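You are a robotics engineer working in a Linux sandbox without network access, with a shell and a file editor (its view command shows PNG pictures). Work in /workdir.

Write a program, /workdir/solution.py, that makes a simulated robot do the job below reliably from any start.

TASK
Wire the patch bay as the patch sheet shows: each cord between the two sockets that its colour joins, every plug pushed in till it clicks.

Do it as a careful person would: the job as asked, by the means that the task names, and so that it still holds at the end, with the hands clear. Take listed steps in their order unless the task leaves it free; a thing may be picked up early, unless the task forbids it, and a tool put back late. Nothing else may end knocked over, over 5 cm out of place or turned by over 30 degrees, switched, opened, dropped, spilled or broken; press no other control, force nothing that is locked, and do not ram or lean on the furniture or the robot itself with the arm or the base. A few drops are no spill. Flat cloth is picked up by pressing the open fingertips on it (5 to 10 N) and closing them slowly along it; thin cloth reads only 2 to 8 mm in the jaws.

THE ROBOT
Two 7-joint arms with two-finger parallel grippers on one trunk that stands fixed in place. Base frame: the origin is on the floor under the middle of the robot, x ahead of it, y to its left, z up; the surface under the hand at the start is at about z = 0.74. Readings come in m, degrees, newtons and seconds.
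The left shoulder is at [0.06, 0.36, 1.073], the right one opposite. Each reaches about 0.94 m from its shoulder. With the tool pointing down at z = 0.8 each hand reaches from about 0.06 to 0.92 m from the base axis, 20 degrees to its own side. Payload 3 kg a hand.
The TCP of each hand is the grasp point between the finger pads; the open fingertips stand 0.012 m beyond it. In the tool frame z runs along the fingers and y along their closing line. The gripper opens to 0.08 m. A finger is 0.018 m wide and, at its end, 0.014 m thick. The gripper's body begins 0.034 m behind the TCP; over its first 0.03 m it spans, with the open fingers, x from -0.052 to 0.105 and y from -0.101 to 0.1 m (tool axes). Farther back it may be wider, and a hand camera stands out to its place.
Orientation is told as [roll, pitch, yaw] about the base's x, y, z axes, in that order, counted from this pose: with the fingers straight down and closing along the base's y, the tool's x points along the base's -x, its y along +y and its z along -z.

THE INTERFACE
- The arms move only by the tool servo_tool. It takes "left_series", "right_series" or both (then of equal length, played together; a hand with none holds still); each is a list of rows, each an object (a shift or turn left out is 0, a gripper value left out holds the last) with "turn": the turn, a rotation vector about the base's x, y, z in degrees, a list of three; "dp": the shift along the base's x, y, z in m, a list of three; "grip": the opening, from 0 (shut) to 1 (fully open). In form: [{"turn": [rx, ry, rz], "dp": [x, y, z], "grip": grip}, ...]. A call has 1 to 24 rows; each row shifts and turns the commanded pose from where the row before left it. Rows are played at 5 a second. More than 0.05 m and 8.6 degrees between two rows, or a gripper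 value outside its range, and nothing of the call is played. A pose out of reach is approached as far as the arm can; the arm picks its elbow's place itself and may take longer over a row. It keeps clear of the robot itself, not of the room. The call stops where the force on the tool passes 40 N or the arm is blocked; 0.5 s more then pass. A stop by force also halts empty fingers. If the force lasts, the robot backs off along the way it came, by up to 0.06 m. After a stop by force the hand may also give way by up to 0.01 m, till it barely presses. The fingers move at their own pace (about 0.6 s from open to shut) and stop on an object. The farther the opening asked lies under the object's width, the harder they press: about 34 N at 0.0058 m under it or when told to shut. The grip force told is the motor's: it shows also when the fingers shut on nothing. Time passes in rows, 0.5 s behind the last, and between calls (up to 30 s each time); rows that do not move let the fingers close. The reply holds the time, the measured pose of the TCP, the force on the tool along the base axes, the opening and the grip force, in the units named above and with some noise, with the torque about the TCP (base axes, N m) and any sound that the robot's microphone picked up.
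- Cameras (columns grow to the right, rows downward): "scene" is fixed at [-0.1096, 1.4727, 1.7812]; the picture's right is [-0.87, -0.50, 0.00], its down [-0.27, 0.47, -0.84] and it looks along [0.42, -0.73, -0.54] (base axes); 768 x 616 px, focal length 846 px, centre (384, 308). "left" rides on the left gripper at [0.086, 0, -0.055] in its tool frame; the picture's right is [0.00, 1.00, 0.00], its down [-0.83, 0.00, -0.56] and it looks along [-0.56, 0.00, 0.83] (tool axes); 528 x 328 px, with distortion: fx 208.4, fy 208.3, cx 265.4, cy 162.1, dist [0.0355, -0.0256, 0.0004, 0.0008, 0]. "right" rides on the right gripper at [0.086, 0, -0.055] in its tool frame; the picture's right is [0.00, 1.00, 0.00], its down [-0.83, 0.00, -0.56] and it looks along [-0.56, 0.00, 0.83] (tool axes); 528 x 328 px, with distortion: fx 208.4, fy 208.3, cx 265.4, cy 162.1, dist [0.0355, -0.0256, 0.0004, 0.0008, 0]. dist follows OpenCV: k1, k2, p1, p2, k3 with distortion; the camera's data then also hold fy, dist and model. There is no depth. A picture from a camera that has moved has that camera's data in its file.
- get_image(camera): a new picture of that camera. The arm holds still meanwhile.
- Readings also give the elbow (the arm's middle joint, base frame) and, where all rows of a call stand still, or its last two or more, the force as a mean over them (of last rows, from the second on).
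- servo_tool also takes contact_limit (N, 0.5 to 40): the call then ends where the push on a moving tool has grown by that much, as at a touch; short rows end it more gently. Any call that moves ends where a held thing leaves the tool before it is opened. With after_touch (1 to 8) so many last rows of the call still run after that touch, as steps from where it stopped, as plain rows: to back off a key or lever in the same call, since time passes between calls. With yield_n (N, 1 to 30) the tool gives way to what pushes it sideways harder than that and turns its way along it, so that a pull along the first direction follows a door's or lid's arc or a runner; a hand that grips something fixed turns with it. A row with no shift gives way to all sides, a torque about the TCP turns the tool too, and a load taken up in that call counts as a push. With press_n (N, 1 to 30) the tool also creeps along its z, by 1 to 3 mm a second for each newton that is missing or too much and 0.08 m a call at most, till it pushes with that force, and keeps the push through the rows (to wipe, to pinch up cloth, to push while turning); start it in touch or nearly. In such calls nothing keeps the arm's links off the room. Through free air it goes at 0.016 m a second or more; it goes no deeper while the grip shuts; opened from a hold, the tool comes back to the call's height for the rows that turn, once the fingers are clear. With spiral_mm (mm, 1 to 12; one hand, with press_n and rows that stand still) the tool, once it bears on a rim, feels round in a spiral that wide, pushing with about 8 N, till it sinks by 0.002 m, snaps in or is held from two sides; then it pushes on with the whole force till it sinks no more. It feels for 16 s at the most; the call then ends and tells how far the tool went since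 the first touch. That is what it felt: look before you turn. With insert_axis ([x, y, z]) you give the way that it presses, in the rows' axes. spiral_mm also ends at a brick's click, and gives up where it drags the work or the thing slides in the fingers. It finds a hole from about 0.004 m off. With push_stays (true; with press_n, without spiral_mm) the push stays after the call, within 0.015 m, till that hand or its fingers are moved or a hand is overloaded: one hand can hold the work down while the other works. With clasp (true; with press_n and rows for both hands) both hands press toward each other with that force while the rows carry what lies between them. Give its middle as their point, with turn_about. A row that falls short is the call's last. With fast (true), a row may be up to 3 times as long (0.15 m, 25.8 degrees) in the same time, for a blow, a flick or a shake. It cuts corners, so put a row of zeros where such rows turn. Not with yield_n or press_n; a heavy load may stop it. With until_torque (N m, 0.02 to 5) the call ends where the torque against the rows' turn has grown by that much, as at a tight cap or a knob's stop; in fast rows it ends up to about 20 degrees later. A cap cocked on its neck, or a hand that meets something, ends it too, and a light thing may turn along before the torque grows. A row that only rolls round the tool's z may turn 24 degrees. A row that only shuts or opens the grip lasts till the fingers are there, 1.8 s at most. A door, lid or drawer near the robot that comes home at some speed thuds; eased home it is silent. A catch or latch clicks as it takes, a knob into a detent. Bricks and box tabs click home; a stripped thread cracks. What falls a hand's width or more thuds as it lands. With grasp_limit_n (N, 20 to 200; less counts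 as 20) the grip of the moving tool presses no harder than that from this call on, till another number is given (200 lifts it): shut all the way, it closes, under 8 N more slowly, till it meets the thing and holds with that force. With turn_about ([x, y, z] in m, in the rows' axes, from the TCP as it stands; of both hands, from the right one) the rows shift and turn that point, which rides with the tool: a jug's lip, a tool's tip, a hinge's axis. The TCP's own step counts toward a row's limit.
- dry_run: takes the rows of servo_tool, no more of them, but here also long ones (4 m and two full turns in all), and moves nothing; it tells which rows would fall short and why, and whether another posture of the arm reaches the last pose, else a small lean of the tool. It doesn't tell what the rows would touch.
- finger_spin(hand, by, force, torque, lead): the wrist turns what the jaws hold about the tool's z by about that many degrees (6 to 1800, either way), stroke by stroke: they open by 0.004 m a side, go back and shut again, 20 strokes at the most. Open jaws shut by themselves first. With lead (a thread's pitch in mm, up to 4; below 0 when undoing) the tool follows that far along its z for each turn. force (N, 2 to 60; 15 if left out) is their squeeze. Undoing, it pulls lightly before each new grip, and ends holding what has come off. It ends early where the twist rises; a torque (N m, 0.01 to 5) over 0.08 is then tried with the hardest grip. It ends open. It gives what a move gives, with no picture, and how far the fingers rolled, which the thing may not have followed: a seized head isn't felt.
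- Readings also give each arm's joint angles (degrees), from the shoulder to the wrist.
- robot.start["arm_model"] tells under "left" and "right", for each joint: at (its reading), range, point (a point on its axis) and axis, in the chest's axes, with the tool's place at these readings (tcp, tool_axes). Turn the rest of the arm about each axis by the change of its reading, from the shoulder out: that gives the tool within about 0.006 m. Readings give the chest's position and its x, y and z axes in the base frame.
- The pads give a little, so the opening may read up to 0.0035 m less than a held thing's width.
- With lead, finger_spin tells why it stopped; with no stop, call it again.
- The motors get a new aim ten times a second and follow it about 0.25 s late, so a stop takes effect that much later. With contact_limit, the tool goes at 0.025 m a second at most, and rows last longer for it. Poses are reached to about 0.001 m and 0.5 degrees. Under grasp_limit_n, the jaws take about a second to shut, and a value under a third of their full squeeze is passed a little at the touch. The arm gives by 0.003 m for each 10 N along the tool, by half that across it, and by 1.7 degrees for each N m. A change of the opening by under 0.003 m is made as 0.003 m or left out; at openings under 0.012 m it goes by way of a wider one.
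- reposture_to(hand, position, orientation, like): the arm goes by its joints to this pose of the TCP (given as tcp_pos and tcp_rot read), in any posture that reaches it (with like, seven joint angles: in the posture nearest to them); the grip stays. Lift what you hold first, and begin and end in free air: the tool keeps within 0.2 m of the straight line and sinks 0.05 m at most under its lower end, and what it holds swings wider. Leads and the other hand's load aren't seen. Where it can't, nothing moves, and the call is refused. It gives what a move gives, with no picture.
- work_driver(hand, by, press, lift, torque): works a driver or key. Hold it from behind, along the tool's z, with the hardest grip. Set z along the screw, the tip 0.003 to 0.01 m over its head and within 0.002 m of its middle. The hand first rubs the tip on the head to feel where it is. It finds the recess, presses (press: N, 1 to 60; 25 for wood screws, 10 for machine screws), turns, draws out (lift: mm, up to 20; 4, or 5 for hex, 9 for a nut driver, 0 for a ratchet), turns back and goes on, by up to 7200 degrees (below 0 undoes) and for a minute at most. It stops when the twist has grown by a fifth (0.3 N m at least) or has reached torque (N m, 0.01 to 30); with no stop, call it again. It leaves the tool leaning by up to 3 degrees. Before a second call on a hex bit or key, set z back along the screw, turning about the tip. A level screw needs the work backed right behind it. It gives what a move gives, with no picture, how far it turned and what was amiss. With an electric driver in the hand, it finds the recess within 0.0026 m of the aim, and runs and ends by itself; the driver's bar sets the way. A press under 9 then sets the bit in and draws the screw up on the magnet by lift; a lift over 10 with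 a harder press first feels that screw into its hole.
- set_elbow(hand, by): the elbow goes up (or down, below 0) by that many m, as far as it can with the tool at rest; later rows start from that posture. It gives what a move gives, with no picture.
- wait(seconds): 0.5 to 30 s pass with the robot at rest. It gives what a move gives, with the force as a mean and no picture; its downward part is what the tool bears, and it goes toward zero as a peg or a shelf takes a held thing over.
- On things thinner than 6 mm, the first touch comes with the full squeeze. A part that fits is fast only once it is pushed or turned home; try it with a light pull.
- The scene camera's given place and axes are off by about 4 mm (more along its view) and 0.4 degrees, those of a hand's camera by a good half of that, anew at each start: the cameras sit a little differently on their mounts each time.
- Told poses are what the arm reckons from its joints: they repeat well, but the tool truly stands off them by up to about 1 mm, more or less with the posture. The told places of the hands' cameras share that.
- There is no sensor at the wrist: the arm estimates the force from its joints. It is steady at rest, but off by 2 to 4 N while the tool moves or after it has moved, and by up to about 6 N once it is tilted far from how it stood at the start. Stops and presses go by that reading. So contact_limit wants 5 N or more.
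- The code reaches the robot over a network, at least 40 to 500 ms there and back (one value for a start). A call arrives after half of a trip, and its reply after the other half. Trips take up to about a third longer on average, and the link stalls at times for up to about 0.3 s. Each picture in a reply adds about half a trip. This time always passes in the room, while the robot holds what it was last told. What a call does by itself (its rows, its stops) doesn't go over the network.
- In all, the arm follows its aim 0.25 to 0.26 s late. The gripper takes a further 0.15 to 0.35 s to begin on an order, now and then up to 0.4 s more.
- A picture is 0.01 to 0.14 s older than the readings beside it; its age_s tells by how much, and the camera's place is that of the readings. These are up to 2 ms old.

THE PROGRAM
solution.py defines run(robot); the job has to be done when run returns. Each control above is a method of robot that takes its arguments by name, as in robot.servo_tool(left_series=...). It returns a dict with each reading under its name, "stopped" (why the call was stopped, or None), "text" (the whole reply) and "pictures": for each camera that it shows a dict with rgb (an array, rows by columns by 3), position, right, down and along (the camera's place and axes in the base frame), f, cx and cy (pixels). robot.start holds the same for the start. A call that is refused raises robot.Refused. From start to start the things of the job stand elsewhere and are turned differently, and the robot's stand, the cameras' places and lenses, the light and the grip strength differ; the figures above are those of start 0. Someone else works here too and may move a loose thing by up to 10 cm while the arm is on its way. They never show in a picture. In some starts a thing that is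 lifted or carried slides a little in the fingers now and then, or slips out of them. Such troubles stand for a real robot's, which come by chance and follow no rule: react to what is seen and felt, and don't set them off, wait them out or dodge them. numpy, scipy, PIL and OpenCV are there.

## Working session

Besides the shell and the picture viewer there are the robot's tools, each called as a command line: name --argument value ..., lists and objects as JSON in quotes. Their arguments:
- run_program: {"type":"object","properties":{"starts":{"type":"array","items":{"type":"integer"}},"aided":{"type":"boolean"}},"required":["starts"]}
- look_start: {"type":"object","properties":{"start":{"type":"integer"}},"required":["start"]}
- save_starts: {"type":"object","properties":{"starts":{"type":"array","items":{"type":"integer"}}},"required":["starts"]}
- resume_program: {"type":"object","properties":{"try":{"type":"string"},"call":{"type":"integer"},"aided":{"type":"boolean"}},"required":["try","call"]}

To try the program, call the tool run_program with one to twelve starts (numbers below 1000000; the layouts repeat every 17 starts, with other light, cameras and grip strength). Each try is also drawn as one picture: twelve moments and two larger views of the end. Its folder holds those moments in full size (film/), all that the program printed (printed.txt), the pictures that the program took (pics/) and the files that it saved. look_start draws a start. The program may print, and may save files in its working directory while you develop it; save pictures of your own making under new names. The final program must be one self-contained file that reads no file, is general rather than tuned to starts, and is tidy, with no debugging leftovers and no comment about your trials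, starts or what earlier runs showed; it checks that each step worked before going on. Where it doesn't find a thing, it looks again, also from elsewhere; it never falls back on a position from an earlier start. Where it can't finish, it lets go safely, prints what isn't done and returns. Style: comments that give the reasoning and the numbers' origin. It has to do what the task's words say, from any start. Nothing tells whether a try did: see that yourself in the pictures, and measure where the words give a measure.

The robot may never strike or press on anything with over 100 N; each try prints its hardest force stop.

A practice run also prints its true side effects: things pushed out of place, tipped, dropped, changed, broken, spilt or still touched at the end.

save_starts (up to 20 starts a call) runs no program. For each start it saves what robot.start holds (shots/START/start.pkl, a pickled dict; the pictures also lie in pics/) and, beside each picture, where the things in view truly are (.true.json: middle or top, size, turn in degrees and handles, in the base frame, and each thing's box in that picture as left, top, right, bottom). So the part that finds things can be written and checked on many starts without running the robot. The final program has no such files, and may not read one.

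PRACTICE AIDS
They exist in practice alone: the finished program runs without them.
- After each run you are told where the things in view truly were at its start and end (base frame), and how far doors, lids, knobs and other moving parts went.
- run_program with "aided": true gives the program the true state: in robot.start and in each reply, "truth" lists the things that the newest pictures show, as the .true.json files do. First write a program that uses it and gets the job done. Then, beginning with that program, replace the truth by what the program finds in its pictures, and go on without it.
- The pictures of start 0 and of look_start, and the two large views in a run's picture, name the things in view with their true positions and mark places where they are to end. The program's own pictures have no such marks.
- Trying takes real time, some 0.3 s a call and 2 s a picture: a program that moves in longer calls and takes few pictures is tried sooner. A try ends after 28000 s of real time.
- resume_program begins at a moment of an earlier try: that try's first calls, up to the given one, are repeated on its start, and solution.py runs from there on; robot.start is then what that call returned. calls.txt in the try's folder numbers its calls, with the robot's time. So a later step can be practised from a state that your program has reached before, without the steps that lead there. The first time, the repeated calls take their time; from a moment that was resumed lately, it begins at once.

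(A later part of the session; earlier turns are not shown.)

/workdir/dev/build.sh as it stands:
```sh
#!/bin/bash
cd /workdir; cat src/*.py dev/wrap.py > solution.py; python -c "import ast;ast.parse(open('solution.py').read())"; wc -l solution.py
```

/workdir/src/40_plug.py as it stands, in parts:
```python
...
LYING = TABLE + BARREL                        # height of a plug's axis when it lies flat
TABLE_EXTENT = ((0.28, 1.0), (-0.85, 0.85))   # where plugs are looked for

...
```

```bash
cd /workdir && sed -n 250,700p src/80_job.py
```

```text
            self.last_seen[held.colour] = self.rig.pose(hand)[:3]
            if not self.has_plug(hand):
                raise Setback(f"the {held.colour} plug slipped out of the {hand} hand")

    def station(self, taker):
        """The spot on the table over which a hand takes a hanging plug: clear of the bay by that hand's bulk."""
        x, y, _ = self.bay.origin
        x = min(x - (0.2 if self.goals[taker][0] == BACK else 0.15), 0.47)
        return np.array([x, y / 2 + 0.03 * SIDE[OTHER[taker]], TABLE])

    def aside(self, taker, distance, yaw):
        """A pose beside the station, where the hand can turn about without its camera meeting the cord."""
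        return np.r_[self.station(taker) + [-0.02, distance * SIDE[taker], 0.13], yaw, 0, 0]

    def lift(self, hand, place, yaw):
        """Lift the whole cord and take it to a place, passing in front of the bay. Returns the hand's pose there."""
        here, slant = self.rig.pose(hand), slant_of(self.holds[hand])
        # With the held plug nearly level its cord droops in a plain arc; over an upright one it would loop.
        high = np.r_[place, yaw, 80 * np.sign(slant) - slant, 0]
        # High up, the far side of the bay and the other arm's side are out of reach.
        x, y = here[0] if here[2] < 0.95 else min(here[0], 0.55), SIDE[hand] * max(SIDE[hand] * here[1], -0.08)
        easy = np.clip([here[3], yaw], MID_YAW[hand] - 100, MID_YAW[hand] + 100)
        way = [np.r_[x, (2 * here[1] + y) / 3, max(here[2], 0.95), easy[0], (here[4] + high[4]) / 2, 0],
               np.r_[(x + 2 * high[0]) / 3, y, high[2], easy.mean(), high[4:]], high]
        self.carry({hand: way}, within=0.02)
        self.rig.straighten(hand, 0.1)
        return high

    def swing_out(self, hand):
        """Take the held cord far out to the hand's own side, so that one that has come along falls off away from the bay."""
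        x, y, _ = self.bay.origin
        self.laden = False
        place = np.array([0.56, y / 2 + 0.52 * SIDE[hand], TABLE + 0.5])          # well back from the table's edge
        if SIDE[hand] * (self.rig.pose(hand)[1] - y) < BAY_HALF[1] + 0.04:         # the bay is in between
            self.lift(hand, [min(x - 0.17, 0.47), *place[1:]], -60 * SIDE[hand])
        out = self.lift(hand, place, -60 * SIDE[hand])
        if self.tangles:
            self.rig.shake(hand)
        return out

    def set_aside(self, hand):
        """Lay the held cord out straight, far from the bay."""
        out = self.swing_out(hand)
        self.carry({hand: [shifted(out, [-0.11, 0, -0.14]), np.r_[0.68, out[1], TABLE + 0.15, out[3:]]]}, within=0.02)
        self.lay_down(hand, self.rig.pose(hand))

    def hang(self, hand):
        """Let the cord's free plug hang still over the station."""
        held = self.holds[hand]
        slant = slant_of(held)
        yaw = leaning(hand, held, 90 if slant > 0 else 120 if self.goals[hand][0] == BACK else 35)
        # What has failed is tried differently: steps of the golden ratio never repeat themselves.
        variety = 0.618 * self.setbacks % 1
        yaw += 60 * variety * np.sign(MID_YAW[hand] - yaw)        # shows the cord's bends from another side
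        offset = HANG_OFFSET + max(-held.at(TAIL) @ held.pin, 0.009)
        over = self.station(OTHER[hand]) - offset * np.sign(slant) * turn(UP, yaw)[:, 0]
        self.hangings += 1
        # The tip hangs 0.38 to 0.42 m below the hand. Set down, it stops swinging; lifted slowly, it stays still.
        high = self.lift(hand, over + 0.46 * UP, yaw)
        self.carry({hand: [shifted(high, -(0.09 + 0.03 * variety) * UP)]}, step=0.015)
        self.carry({hand: [shifted(high, -0.03 * UP)]}, step=0.0008 if self.setbacks else 0.0025)

    def find_hanging(self, hand):
        """(hanging plug, its cord), from two places at the side. A second picture from each tells if it is still."""
        spot, pictures = self.station(hand) + 0.07 * UP, []
        # The right forearm bulges towards the other hand, so it keeps further off where it has the reach to.
        extra, way = 0.06 * (hand == "right"), []
        for inward, distance in ((55, 0.23), (110, 0.23 + extra))[::-1 if self.goals[hand][0] == BACK else 1]:
            angles = np.array([-SIDE[hand] * inward, -25, 0])
            pose = np.r_[spot + 0.02 * UP - tool_axes(angles) @ (distance * CAMERA_ALONG + CAMERA_AT), angles]
            way = [shifted((way[-1] + pose) / 2, [0, -extra, 0]), pose] if way else [pose]
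            self.rig.move(hand, *way, within=0.02, opening=FULL_OPENING)
            pictures.append([self.glance(hand), self.glance(hand)])
        self.rig.move(hand, self.aside(hand, 0.2, angles[0]), within=0.02)
        for colour in self.others():
            if shows_in_air([pair[0] for pair in pictures], colour, self.station(hand)) > 0.11:     # by chance, up to 0.08
                self.laden, self.tangles = True, self.tangles + 1
                raise Setback(f"the {colour} cord hangs on the {self.colour} one")
        found = []
        for views in zip(*pictures):
            plugs = [find_hanging_white(views, spot)] if self.colour == "white" else self.loose_plugs(views, self.colour)
            note("hanging", [((p.middle - spot) * 1e3, p.pin, p.score) for p in plugs])
            found += [p for p in plugs if p.score > 0.45 and np.linalg.norm(p.middle - spot) < 0.12][:1]
        self.hangings += not found                # then the cord has most likely caught on the hand
        if len(found) < 2 or np.linalg.norm(found[0].middle - found[1].middle) > min(0.0035 + 0.001 * self.setbacks, 0.007):
            raise Setback(f"the {self.colour} plug was not seen hanging still")
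        plug = Plug(self.colour, (found[0].middle + found[1].middle) / 2, found[0].pin + found[1].pin)
        return plug, follow_cord(views, plug)

    def take_hanging(self):
        """The free hand takes the other end of the cord."""
        rig, (carrier,) = self.rig, self.holds
        hand = OTHER[self.clear_for(None, carrier)]
        self.hang(carrier)
        self.ways_out = {hand: [self.aside(hand, 0.33, -60 * SIDE[hand])]}
        plug, cord = self.find_hanging(hand)
        grasp = plan_hanging_grasp(self.bare_room(), hand, rig.arms[hand], plug, cord, self.goals[hand][0], self.slants[hand],
                                   leeway=2 * self.setbacks)
        if not grasp:
            raise Setback(f"the {self.colour} cord hangs in the hand's way")
        note("take", hand, grasp.pose[3:], slant_of(grasp.held), grasp.gap, grasp.cost)
        aside = self.aside(hand, 0.2, grasp.pose[3]) + [0, 0, 0, 0, 10, 0]
        self.ways_out = {hand: [self.aside(hand, 0.33, grasp.pose[3])]}
        rig.move(hand, aside, within=0.02)
        rig.straighten(hand, 0.05)
        way = rig.swerve(hand, grasp.start)
        rig.move(hand, *way, step=0.035)
        self.ways_out[hand][:0] = [*way[::-1], aside]
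        rig.move(hand, grasp.pose, step=0.01, within=0.001)
        peek(rig, hand, "round", in_hand(rig.pose(hand), plug))
        self.grip(hand, grasp.held)
        self.ways_out, self.hangings = {}, 0
        self.lead_clear(hand, carrier)

    def lead_clear(self, taker, carrier):
        """The cord runs up beside the taker's camera. It is led further aside, and then out in front of that camera, before
        the hands come level, or it would hook behind it."""
        rig, (x, y, _) = self.rig, self.bay.origin
        if self.goals[taker][0] == FRONT:
            place = np.array([min(x - 0.17, 0.47), y / 2 + 0.09 * SIDE[taker], 0.92])
            places = {taker: np.r_[place, leaning(taker, self.holds[taker], 15), min(rig.pose(taker)[4], 58), 0],
                      carrier: np.r_[place + [0.13, 0.18 * SIDE[carrier], 0.15], self.bearing(carrier)]}
        else:
            aside = 0.07 * SIDE[taker] * turn(UP, rig.pose(taker)[3])[:, 1]
            self.carry({carrier: [shifted(rig.pose(carrier), aside - 0.02 * UP)]}, step=0.025, within=0.03)
            place = np.array([x - 0.16, y / 2 + 0.02 * SIDE[taker], 0.9])
            places = {taker: np.r_[place, self.bearing(taker)],
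                      carrier: np.r_[place + [-0.11, 0.09 * SIDE[carrier], 0.25], rig.pose(carrier)[3:]]}
        self.carry({hand: rig.swerve(hand, place) for hand, place in places.items()}, step=0.025, within=0.03)

    def side_by_side(self, height):
        """The hands that hold the cord go in front of the bay, 0.25 m apart, the one for the back row a little ahead."""
        x, y, _ = self.bay.origin
        places = {hand: np.r_[x - (0.15 if self.goals[hand][0] == BACK else 0.21), y / 2 + 0.125 * SIDE[hand], height,
                              self.bearing(hand)] for hand in self.holds}
        self.carry({hand: self.rig.swerve(hand, place) for hand, place in places.items()}, step=0.025, within=0.02)
        for hand in self.holds:
            self.rig.straighten(hand, 0.1)

    def bearing(self, hand):
        """Turned much as at its socket, so that the cord leads away from the camera. Close to the trunk, the hand for the
        front row can lean only a little."""
        held = self.holds[hand]
        if slant_of(held) > 0:
            return np.array([leaning(hand, held, 90), -20, 0])
        if self.goals[hand][0] == BACK:
            return np.array([leaning(hand, held, LEAN[BACK]), min(-slant_of(held), 66), 0])
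        return np.array([leaning(hand, held, 0), 20, 0])

    def let_go(self, hand):
        """Lay the held plug on the table in front of the bay, or as near to that as its cord allows, and open."""
        rig = self.rig
        if not self.plugged():
            with contextlib.suppress(Setback):
                self.side_by_side(0.93)
        pose = rig.pose(hand)
        pose[0] = min(pose[0], self.bay.origin[0] - 0.16)
        self.lay_down(hand, pose)

    def lay_down(self, hand, pose):
        rig = self.rig
        below = max(self.holds.pop(hand).at(TIP)[2], 0.017)
        rig.servo(hand, pose, np.r_[pose[:2], TABLE + below + 0.008, pose[3], 0, 0], step=0.015, contact_limit=TAUT)
        rig.set_opening(hand, FULL_OPENING / 2)
        self.shake_out(hand)
        self.hangings = 0

    def shake_out(self, hand):
        """A cord may have caught behind an empty hand's camera. Over the table, with the camera turned down, it slides off.
        While the other hand has that cord, this one draws away before it turns; at a pull, the other lets go."""
        rig, (x, y, _) = self.rig, self.bay.origin
        aside = max(SIDE[hand] * y / 2 + 0.27, SIDE[hand] * rig.pose(OTHER[hand])[1] + 0.3)
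        down = np.array([min(x - 0.17, 0.47), aside * SIDE[hand], 0.98, -95 * SIDE[hand], -62, 0])
        care = {"contact_limit": TAUT} if self.holds else {}
        pulled = rig.rise(hand, down[2], **care)
        if care and not pulled:
            pulled = rig.servo(hand, np.r_[down[:3], rig.pose(hand)[3:]], **care)
        if not (care and pulled):
            rig.straighten(hand, 0.1)
            pulled = rig.servo(hand, *rig.swerve(hand, down), opening=FULL_OPENING, **care)
        if care and pulled:
            note("pulled", hand, rig.pose(hand))
            holder, _ = self.holds.popitem()
            rig.set_opening(holder, FULL_OPENING / 2)
            self.shake_out(hand)
            self.shake_out(holder)
        rig.park(hand)

    # -- Plugging in ----------------------------------------------------------

    def plan(self, hand, held):
        """How a hand gets a plug, held so, into its socket; None if it can't."""
        socket = self.goals[hand]
        room = Room(self.bay, self.sheet, {s: colour for s, colour in self.seated.items() if s != socket})
        return plan_insertion(room, hand, self.rig.arms[hand], held, socket)

    def plug_in_first(self, insertion):
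        """Both hands bring the cord over the arches of those that are in, and down on either side of them. The other
        hand keeps in front and to its own side, near enough for the 0.37 m of cord to stay slack."""
        hand, other = insertion.hand, OTHER[insertion.hand]
        way = [np.r_[insertion.way_in[:2], OVER_ARCHES, insertion.pose[3], self.bearing(hand)[1:]], insertion.way_in,
               shifted(insertion.pose, HOVER * UP)]
        escort = [np.r_[pose[:2] + [-0.19, 0.11 * SIDE[other]], z, self.bearing(other)]
                  for pose, z in zip(way, (OVER_ARCHES, 1.01, 0.96))]
        self.side_by_side(OVER_ARCHES)
        for leg, step in enumerate((0.03, 0.025, 0.015)):
            self.ways_out = {hand: way[:leg][::-1], other: escort[:leg][::-1]} if leg else {}
            self.carry({hand: [way[leg]], other: [escort[leg]]}, step=step)
        self.insert(insertion)

    def plug_in_second(self, insertion):
        hand = insertion.hand
        self.rig.straighten(hand, 0.05)
        self.carry({hand: self.rig.swerve(hand, insertion.way_in)}, step=0.02)
        self.ways_out = {hand: [insertion.way_in]}
        self.carry({hand: [shifted(insertion.pose, HOVER * UP)]}, step=0.015)
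        self.insert(insertion)

    def insert(self, insertion):
        """From over the socket: find it, push the plug home and let go."""
        hand = insertion.hand
        note("plan", self.colour, insertion.socket, hand, insertion.pose[3], slant_of(self.holds[hand]), insertion.regrip, insertion.cost)
        self.doubted.add(hand)
        peek(self.rig, hand, "hover", self.holds[hand])
        self.rig.heard("snap")
        for sweep in (0, 0.018, 0.024):           # a neighbour's barrel is met at 0.029
            if sweep:
                self.draw_out(insertion)
            if self.push_home(insertion, self.find_hole(insertion, sweep)):
                self.seated[insertion.socket] = self.colour
                return self.release(hand)
        raise Setback(f"the {self.colour} plug did not click")

    def push_home(self, insertion, askew):
        """True at the click. A plug that is held askew would bind, so it is taken anew if it was not quite where it
        should be, or if the first push fails. The spring takes 20 to 27 N, and the arm gives 0.012 m under that."""
        hand = insertion.hand
        for attempt in range(3):
            if attempt or askew or insertion.regrip:
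                self.take_again(insertion)
            if attempt == 2:
                self.work_in(hand, 30)
            else:
                self.rig.servo(hand, shifted(self.rig.pose(hand), -0.027 * UP), step=0.0015, contact_limit=28 + 3 * attempt)
                note("push", attempt, self.rig.pose(hand)[2] - insertion.pose[2], self.rig.reading[hand + "_wrist_force"], self.rig.reading["stopped"], self.rig.sounds)
            if self.rig.heard("snap"):
                return True
        return False

    def draw_out(self, insertion):
        """A plug that won't go home most likely has a cord under its shoulder. It is lifted till that cord slips off."""
        hand = insertion.hand
        self.take_again(insertion)
        insertion.pose = holding(self.holds[hand], self.bay.socket(insertion.socket) + SHOULDER * UP, insertion.pose[3])
        insertion.regrip = False
        self.carry({hand: [shifted(insertion.pose, (HOVER + 0.05) * UP)]}, step=0.004)
        self.rig.heard("pop")
        peek(self.rig, hand, "hover", self.holds[hand])

    def find_hole(self, insertion, sweep):
        """Touch down till the pin is well in; True if it did not slip in at once. The touches are light, and straight
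        down: dragged over the rim, the plug would swing round in the fingers. With a sweep, the tip first feels the
        height of the socket's nut and, just over it, pushes any cord that far away in a spiral."""
        rig, hand, search = self.rig, insertion.hand, HoleSearch()
        on_rim, lean = shifted(insertion.pose, PIN_LENGTH * UP), lean_of(insertion.pose)
        axes, clear, stroke = np.array([lean, np.cross(UP, lean), UP]), 0.003, PIN_LENGTH - DETENT

        def pose_at(along, across, height):
            return shifted(on_rim, np.array([along, across, height]) @ axes)

        def offset():
            return axes @ (rig.pose(hand) - on_rim)[:3]

        def touch(along, across):
            nonlocal clear
            height = max(clear, offset()[2])
            self.carry({hand: [pose_at(*offset()[:2], height), pose_at(along, across, height)]}, step=0.008, within=0.0007)
            rig.servo(hand, pose_at(along, across, search.likeliest()[2] - stroke), step=0.002, contact_limit=8)
            clear = max(clear, offset()[2] + 0.005)
            return search.learn(offset())

        if sweep:
            for angle in (0, 120, 240):
                touch(*0.005 * turn(UP, angle)[:2, 0])
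                note("feel", np.round(offset() * 1e3, 1), np.round(search.likeliest() * 1e3, 1))
            height = search.likeliest()[2] + 0.001
            spiral = [pose_at(*share * sweep * turn(UP, 1080 * share)[:2, 0], height) for share in np.linspace(0, 1, 37)]
            rig.servo(hand, pose_at(*offset()[:2], height), *spiral, step=0.013, contact_limit=TOUCH)
            peek(self.rig, hand, "hover", self.holds[hand])
        for touches in range(MOST_TOUCHES):
            along, across, _ = search.likeliest()
            chance = touch(along, across)
            note("peck", np.round(offset() * 1e3, 1), chance, np.round(search.likeliest() * 1e3, 1))
            rim = search.likeliest()[2]
            if chance > 0.93:
                if jammed := offset()[2] > rim - 0.014:       # the plug leans: bring the hand back over its tip
                    rig.servo(hand, pose_at(0.3 * along, across, rim - stroke), step=0.002, contact_limit=12)
                    note("ease", np.round(offset() * 1e3, 1))
                if offset()[2] > rim - 0.012:
                    self.work_in(hand, 10)
                if offset()[2] < rim - 0.008:
                    self.holds[hand].middle += rim * self.holds[hand].pin
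                    return jammed or touches > 0
        raise Setback(f"the {self.colour} plug did not find its socket")

    def take_again(self, insertion):
        """With the pin in its socket: loosen the fingers, so that the plug stands true, and take it anew."""
        rig, hand = self.rig, insertion.hand
        held = self.holds.pop(hand)
        middle = rig.pose(hand)[:3] + tool_axes(rig.pose(hand)[3:]) @ held.middle
        mouth, held = self.bay.socket(insertion.socket), ideal_hold(self.colour, STEEP_SLANT)
        short = np.clip(middle[2] - mouth[2] - SHOULDER, DETENT - 0.001, DETENT + 0.003)
        rig.set_opening(hand, OPENINGS[1])
        rig.servo(hand, holding(held, mouth + (SHOULDER + short) * UP, insertion.pose[3]), step=0.01)
        self.grip(hand, held, (ON_BARREL[0], 0.018))          # the socket may hold it a little askew
        self.doubted.add(hand)

    def work_in(self, hand, force):
        before = self.rig.pose(hand)
        reply = self.rig.call("servo_tool", **{hand + "_series": [{}] * 2}, press_n=force, spiral_mm=6, insert_axis=[0, 0, -1])
        note("press", force, reply["stopped"], self.rig.pose(hand) - before, reply.get("heard"))

    def release(self, hand):
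        """Open, back off along the fingers and on to the leaning side, clear of the cords before the hand rights itself."""
        rig, pose = self.rig, self.rig.pose(hand)
        del self.holds[hand]
        self.ways_out = {}
        rig.set_opening(hand, OPENINGS[1])
        back = shifted(pose, -0.03 * tool_axes(pose[3:])[:, 2])
        out = shifted(back, 0.09 * free_side(pose) + 0.055 * UP)
        if rig.servo(hand, back, out, step=0.015, contact_limit=SNAG) or rig.rise(hand, FREE_HEIGHT, contact_limit=SNAG):
            note("snag", rig.pose(hand) - pose)
            level = np.r_[out[:4], -10, 0]                    # the camera is under an arch; turned level, it slips out
            rig.servo(hand, level, shifted(level, 0.1 * free_side(pose)), step=0.015)
        rig.park(hand)

    def unplug(self, hand):
        """Pull a plug out again, to start over with its cord. The hand comes from above: with no cord of its own to push
        the arches aside, its camera would slip under them and hook them."""
        held = ideal_hold(self.colour, STEEP_SLANT)
        if not (insertion := self.plan(self.clear_for(None, hand), held)):
            raise Setback(f"there is no room to pull the {self.colour} plug out again")
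        back = shifted(insertion.pose, -0.07 * tool_axes(insertion.pose[3:])[:, 2])
        self.rig.travel(hand, shifted(back, 0.08 * UP), opening=OPENINGS[1], step=0.035, within=0.03)
        self.ways_out = {hand: [back, shifted(back, 0.08 * UP)]}
        self.rig.move(hand, back, insertion.pose, step=0.01, within=0.001)
        self.grip(hand, held)
        self.ways_out = {}
        del self.seated[insertion.socket]
        self.carry({hand: [shifted(insertion.pose, HOVER * UP)]}, step=0.003)
        self.rig.heard("pop")
        self.carry({hand: self.rig.swerve(hand, np.r_[insertion.pose[:2], OVER_ARCHES, self.bearing(hand)])}, step=0.02, within=0.03)
        self.side_by_side(OVER_ARCHES)

    # -- The whole job --------------------------------------------------------

    def undone(self):
        """The cords that are not wired yet, in working order."""
        return [cord for cord in working_order(self.wiring) if not all(socket in self.seated for socket in cord[1:])]

    def turn_to(self, colour, first, second):
        lead = "left" if first[1] < COLUMNS / 2 else "right"          # it leans out over its own end of the bay
        self.setbacks *= colour == self.colour
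        self.colour, self.goals = colour, {lead: first, OTHER[lead]: second}
        self.slants = {hand: {slant: plan.cost for slant in GOOD_SLANTS if (plan := self.plan(hand, ideal_hold(colour, slant)))}
                       for hand in SIDE}

    def advance(self):
        """One step towards wiring the cord in work."""
        plugged = self.plugged()
        for hand, held in self.holds.items():
            if self.laden:
                return self.swing_out(hand) if held.colour == self.colour and self.tangles < 2 else self.set_aside(hand)
            if held.colour != self.colour:
                return self.let_go(hand)
        plans = {hand: hand not in self.doubted and self.plan(hand, self.holds[hand]) for hand in self.goals if hand in self.holds}
        unfit = [hand for hand, plan in plans.items() if not plan]
        if not plans:
            return self.unplug(*plugged) if plugged else self.pick(self.stray() or self.colour)
        if len(plans) + len(plugged) == 1:
            return self.take_hanging() if self.hangings < 4 else self.let_go(*plans)
        if unfit:
            return self.let_go(unfit[0])
        return (self.plug_in_second if plugged else self.plug_in_first)(next(iter(plans.values())))

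    def recover(self):
        """Back into free air, the empty hands out of the way."""
        rig, ways, self.ways_out = self.rig, self.ways_out, {}
        self.holds = {hand: held for hand, held in self.holds.items() if self.has_plug(hand)}
        if self.tethered() and not self.doubted & set(self.holds):
            self.doubted.update(list(self.holds)[-1:])        # the cord has most likely caught on the hand that came last
        idle = [hand for hand in SIDE if hand not in self.holds and not rig.parked(hand)]
        for hand in idle:
            rig.set_opening(hand, max(rig.width(hand), OPENINGS[0]))
        for hand, way in ways.items():
            pose = rig.pose(hand)
            way.insert(0, np.r_[pose[:2], np.clip(way[0][2], pose[2], pose[2] + HOVER), pose[3:]])
        if ways:
            rig.play(ways, step=0.012, contact_limit=TAUT + 10)
        for hand in idle:
            self.shake_out(hand)

    def wire(self):
        """Step by step, each cord till it is in or has used up its steps."""
        steps_left, troubled = dict.fromkeys(self.wiring, MOST_STEPS), False
        for _ in range(sum(steps_left.values())):
            try:
                if troubled:
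                    self.recover()
                troubled = False
                if not self.holds:
                    scene(self.rig)
                    if "pop" in self.rig.sounds or not self.undone():
                        self.examine()
                    if not (cords := [cord for cord in self.undone() if steps_left[cord[0]] > 0]):
                        return
                    self.turn_to(*cords[0])
                steps_left[self.colour] -= 1
                if steps_left[self.colour] < 0:
                    self.let_go(next(iter(self.holds)))
                elif all(self.slants.values()):       # else a hand has no room at its socket
                    self.advance()
            except Setback as setback:
                print(f"Trying again: {setback}.")
                self.setbacks += 1
                troubled = True

    def finish(self):
        while self.holds:
            self.let_go(next(iter(self.holds)))
        for hand in SIDE:
            self.rig.park(hand)


def run(robot):
    job = Job(robot)
    try:
        job.survey()
        job.wire()
    except Setback as setback:
        print(f"No cord is wired: {setback}.")
    with contextlib.suppress(Setback):
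        job.finish()
    if job.wiring:
        left = ", ".join(colour for colour, _, _ in job.undone())
        print(f"Not wired: {left}." if left else "All cords are wired.")
```

```bash
cd /workdir && sed -i 's/TABLE_EXTENT = ((0.28, 1.0)/TABLE_EXTENT = ((0.25, 1.0)/' src/40_plug.py && bash dev/build.sh && cat dev/fall.sh && LACE=0.35 GAP=0.005 bash dev/fall.sh; tail -20 /tmp/ab.txt | cut -c1-200
```

```text
2046 solution.py
#!/bin/bash
cd /workdir; export OMP_NUM_THREADS=1
(timeout 570 python dev/fake.py "$@" 0 1 2 3 4 5 6 7 8 > /tmp/a.txt 2>&1 & timeout 570 python dev/fake.py "$@" 9 10 11 12 13 14 15 16 > /tmp/b.txt 2>&1; wait); cat /tmp/a.txt /tmp/b.txt > /tmp/ab.txt
    126 blue Trying again: the red cord hangs on the blue one.
    397 orange All cords are wired.
== 15: calls 397 sim 1432 cpu 24
      green l pick/travel q7 -206.842 21 [0.5  0.27 0.81] [-209    0    0] [  28   16  -14  146   13   18 -207]
      green l pick q7 -209.000 22 [0.5  0.27 0.78] [-209    0    0] [  26   20  -12  146   16   15 -209]
      green l pick/grip/set_opening q7 -209.000 24 [0.5  0.27 0.75] [-209    0    0] [  21   26   -6  144   15   11 -209]
      green l let_go/lay_down/shake_out q4 171.281 48 [0.44 0.29 0.98] [-35 -27   0] [ 32 -31 -30 171  -2  13 -30]
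      blue r pick q7 -204.061 93 [ 0.5  -0.4   0.76] [199 -24   0] [  21   31  -22  131    5   43 -204]
      blue r pick/grip/set_opening q7 -204.061 94 [ 0.5  -0.4   0.76] [199 -24   0] [  21   31  -22  131    5   43 -204]
      blue l take_hanging gap lplate -1.004 149 [0.39 0.05 0.83] [-159   52   -4] [ 41  19  17 141 -83  58 -29]
      blue r take_hanging/find_hanging gap rplate -1.010 169 [ 0.45 -0.09  0.96] [103 -25   0] [  49   -6  -19  145   37   39 -102]
    34 green Trying again: the orange cord hangs on the green one.
    159 white Trying again: the left arm's joints would throw it off its way.
    187 white Trying again: the orange cord hangs on the white one.
    387 orange All cords are wired.
== 16: calls 387 sim 1389 cpu 24
      white l pick/travel stray 1.000 159 [0.6  0.49 1.03] [ 0 28  0] [  2  21 -16  94  -1  92 -14]
      white l pick/travel q7 -209.000 169 [0.52 0.4  1.03] [-216  -24   -2] [  -5    0    6  124  -15   76 -209]
      white l pick/travel miss 0.020 169 [0.52 0.4  1.03] [-216  -24   -2] [  -5    0    6  124  -15   76 -209]
      white r take_hanging/find_hanging gap rplate -1.014 185 [ 0.5  -0.12  0.96] [103 -25   0] [  27    0   -3  137   37   44 -107]
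```

```bash
cd /workdir && grep -E "All cords|Not wired|Traceback|No cord" /tmp/ab.txt | awk '{$1="";print}' | sort | uniq -c; tail -5 solution.py
```

```text
     17  orange All cords are wired.
    _R[0] = _Rec(robot); t = _time.time()
    try: _run(_R[0])
    except _Abort: _print('aborted')
    except Exception: note(_tb.format_exc()); raise
    finally: note('real %.0f s' % (_time.time() - t))
```

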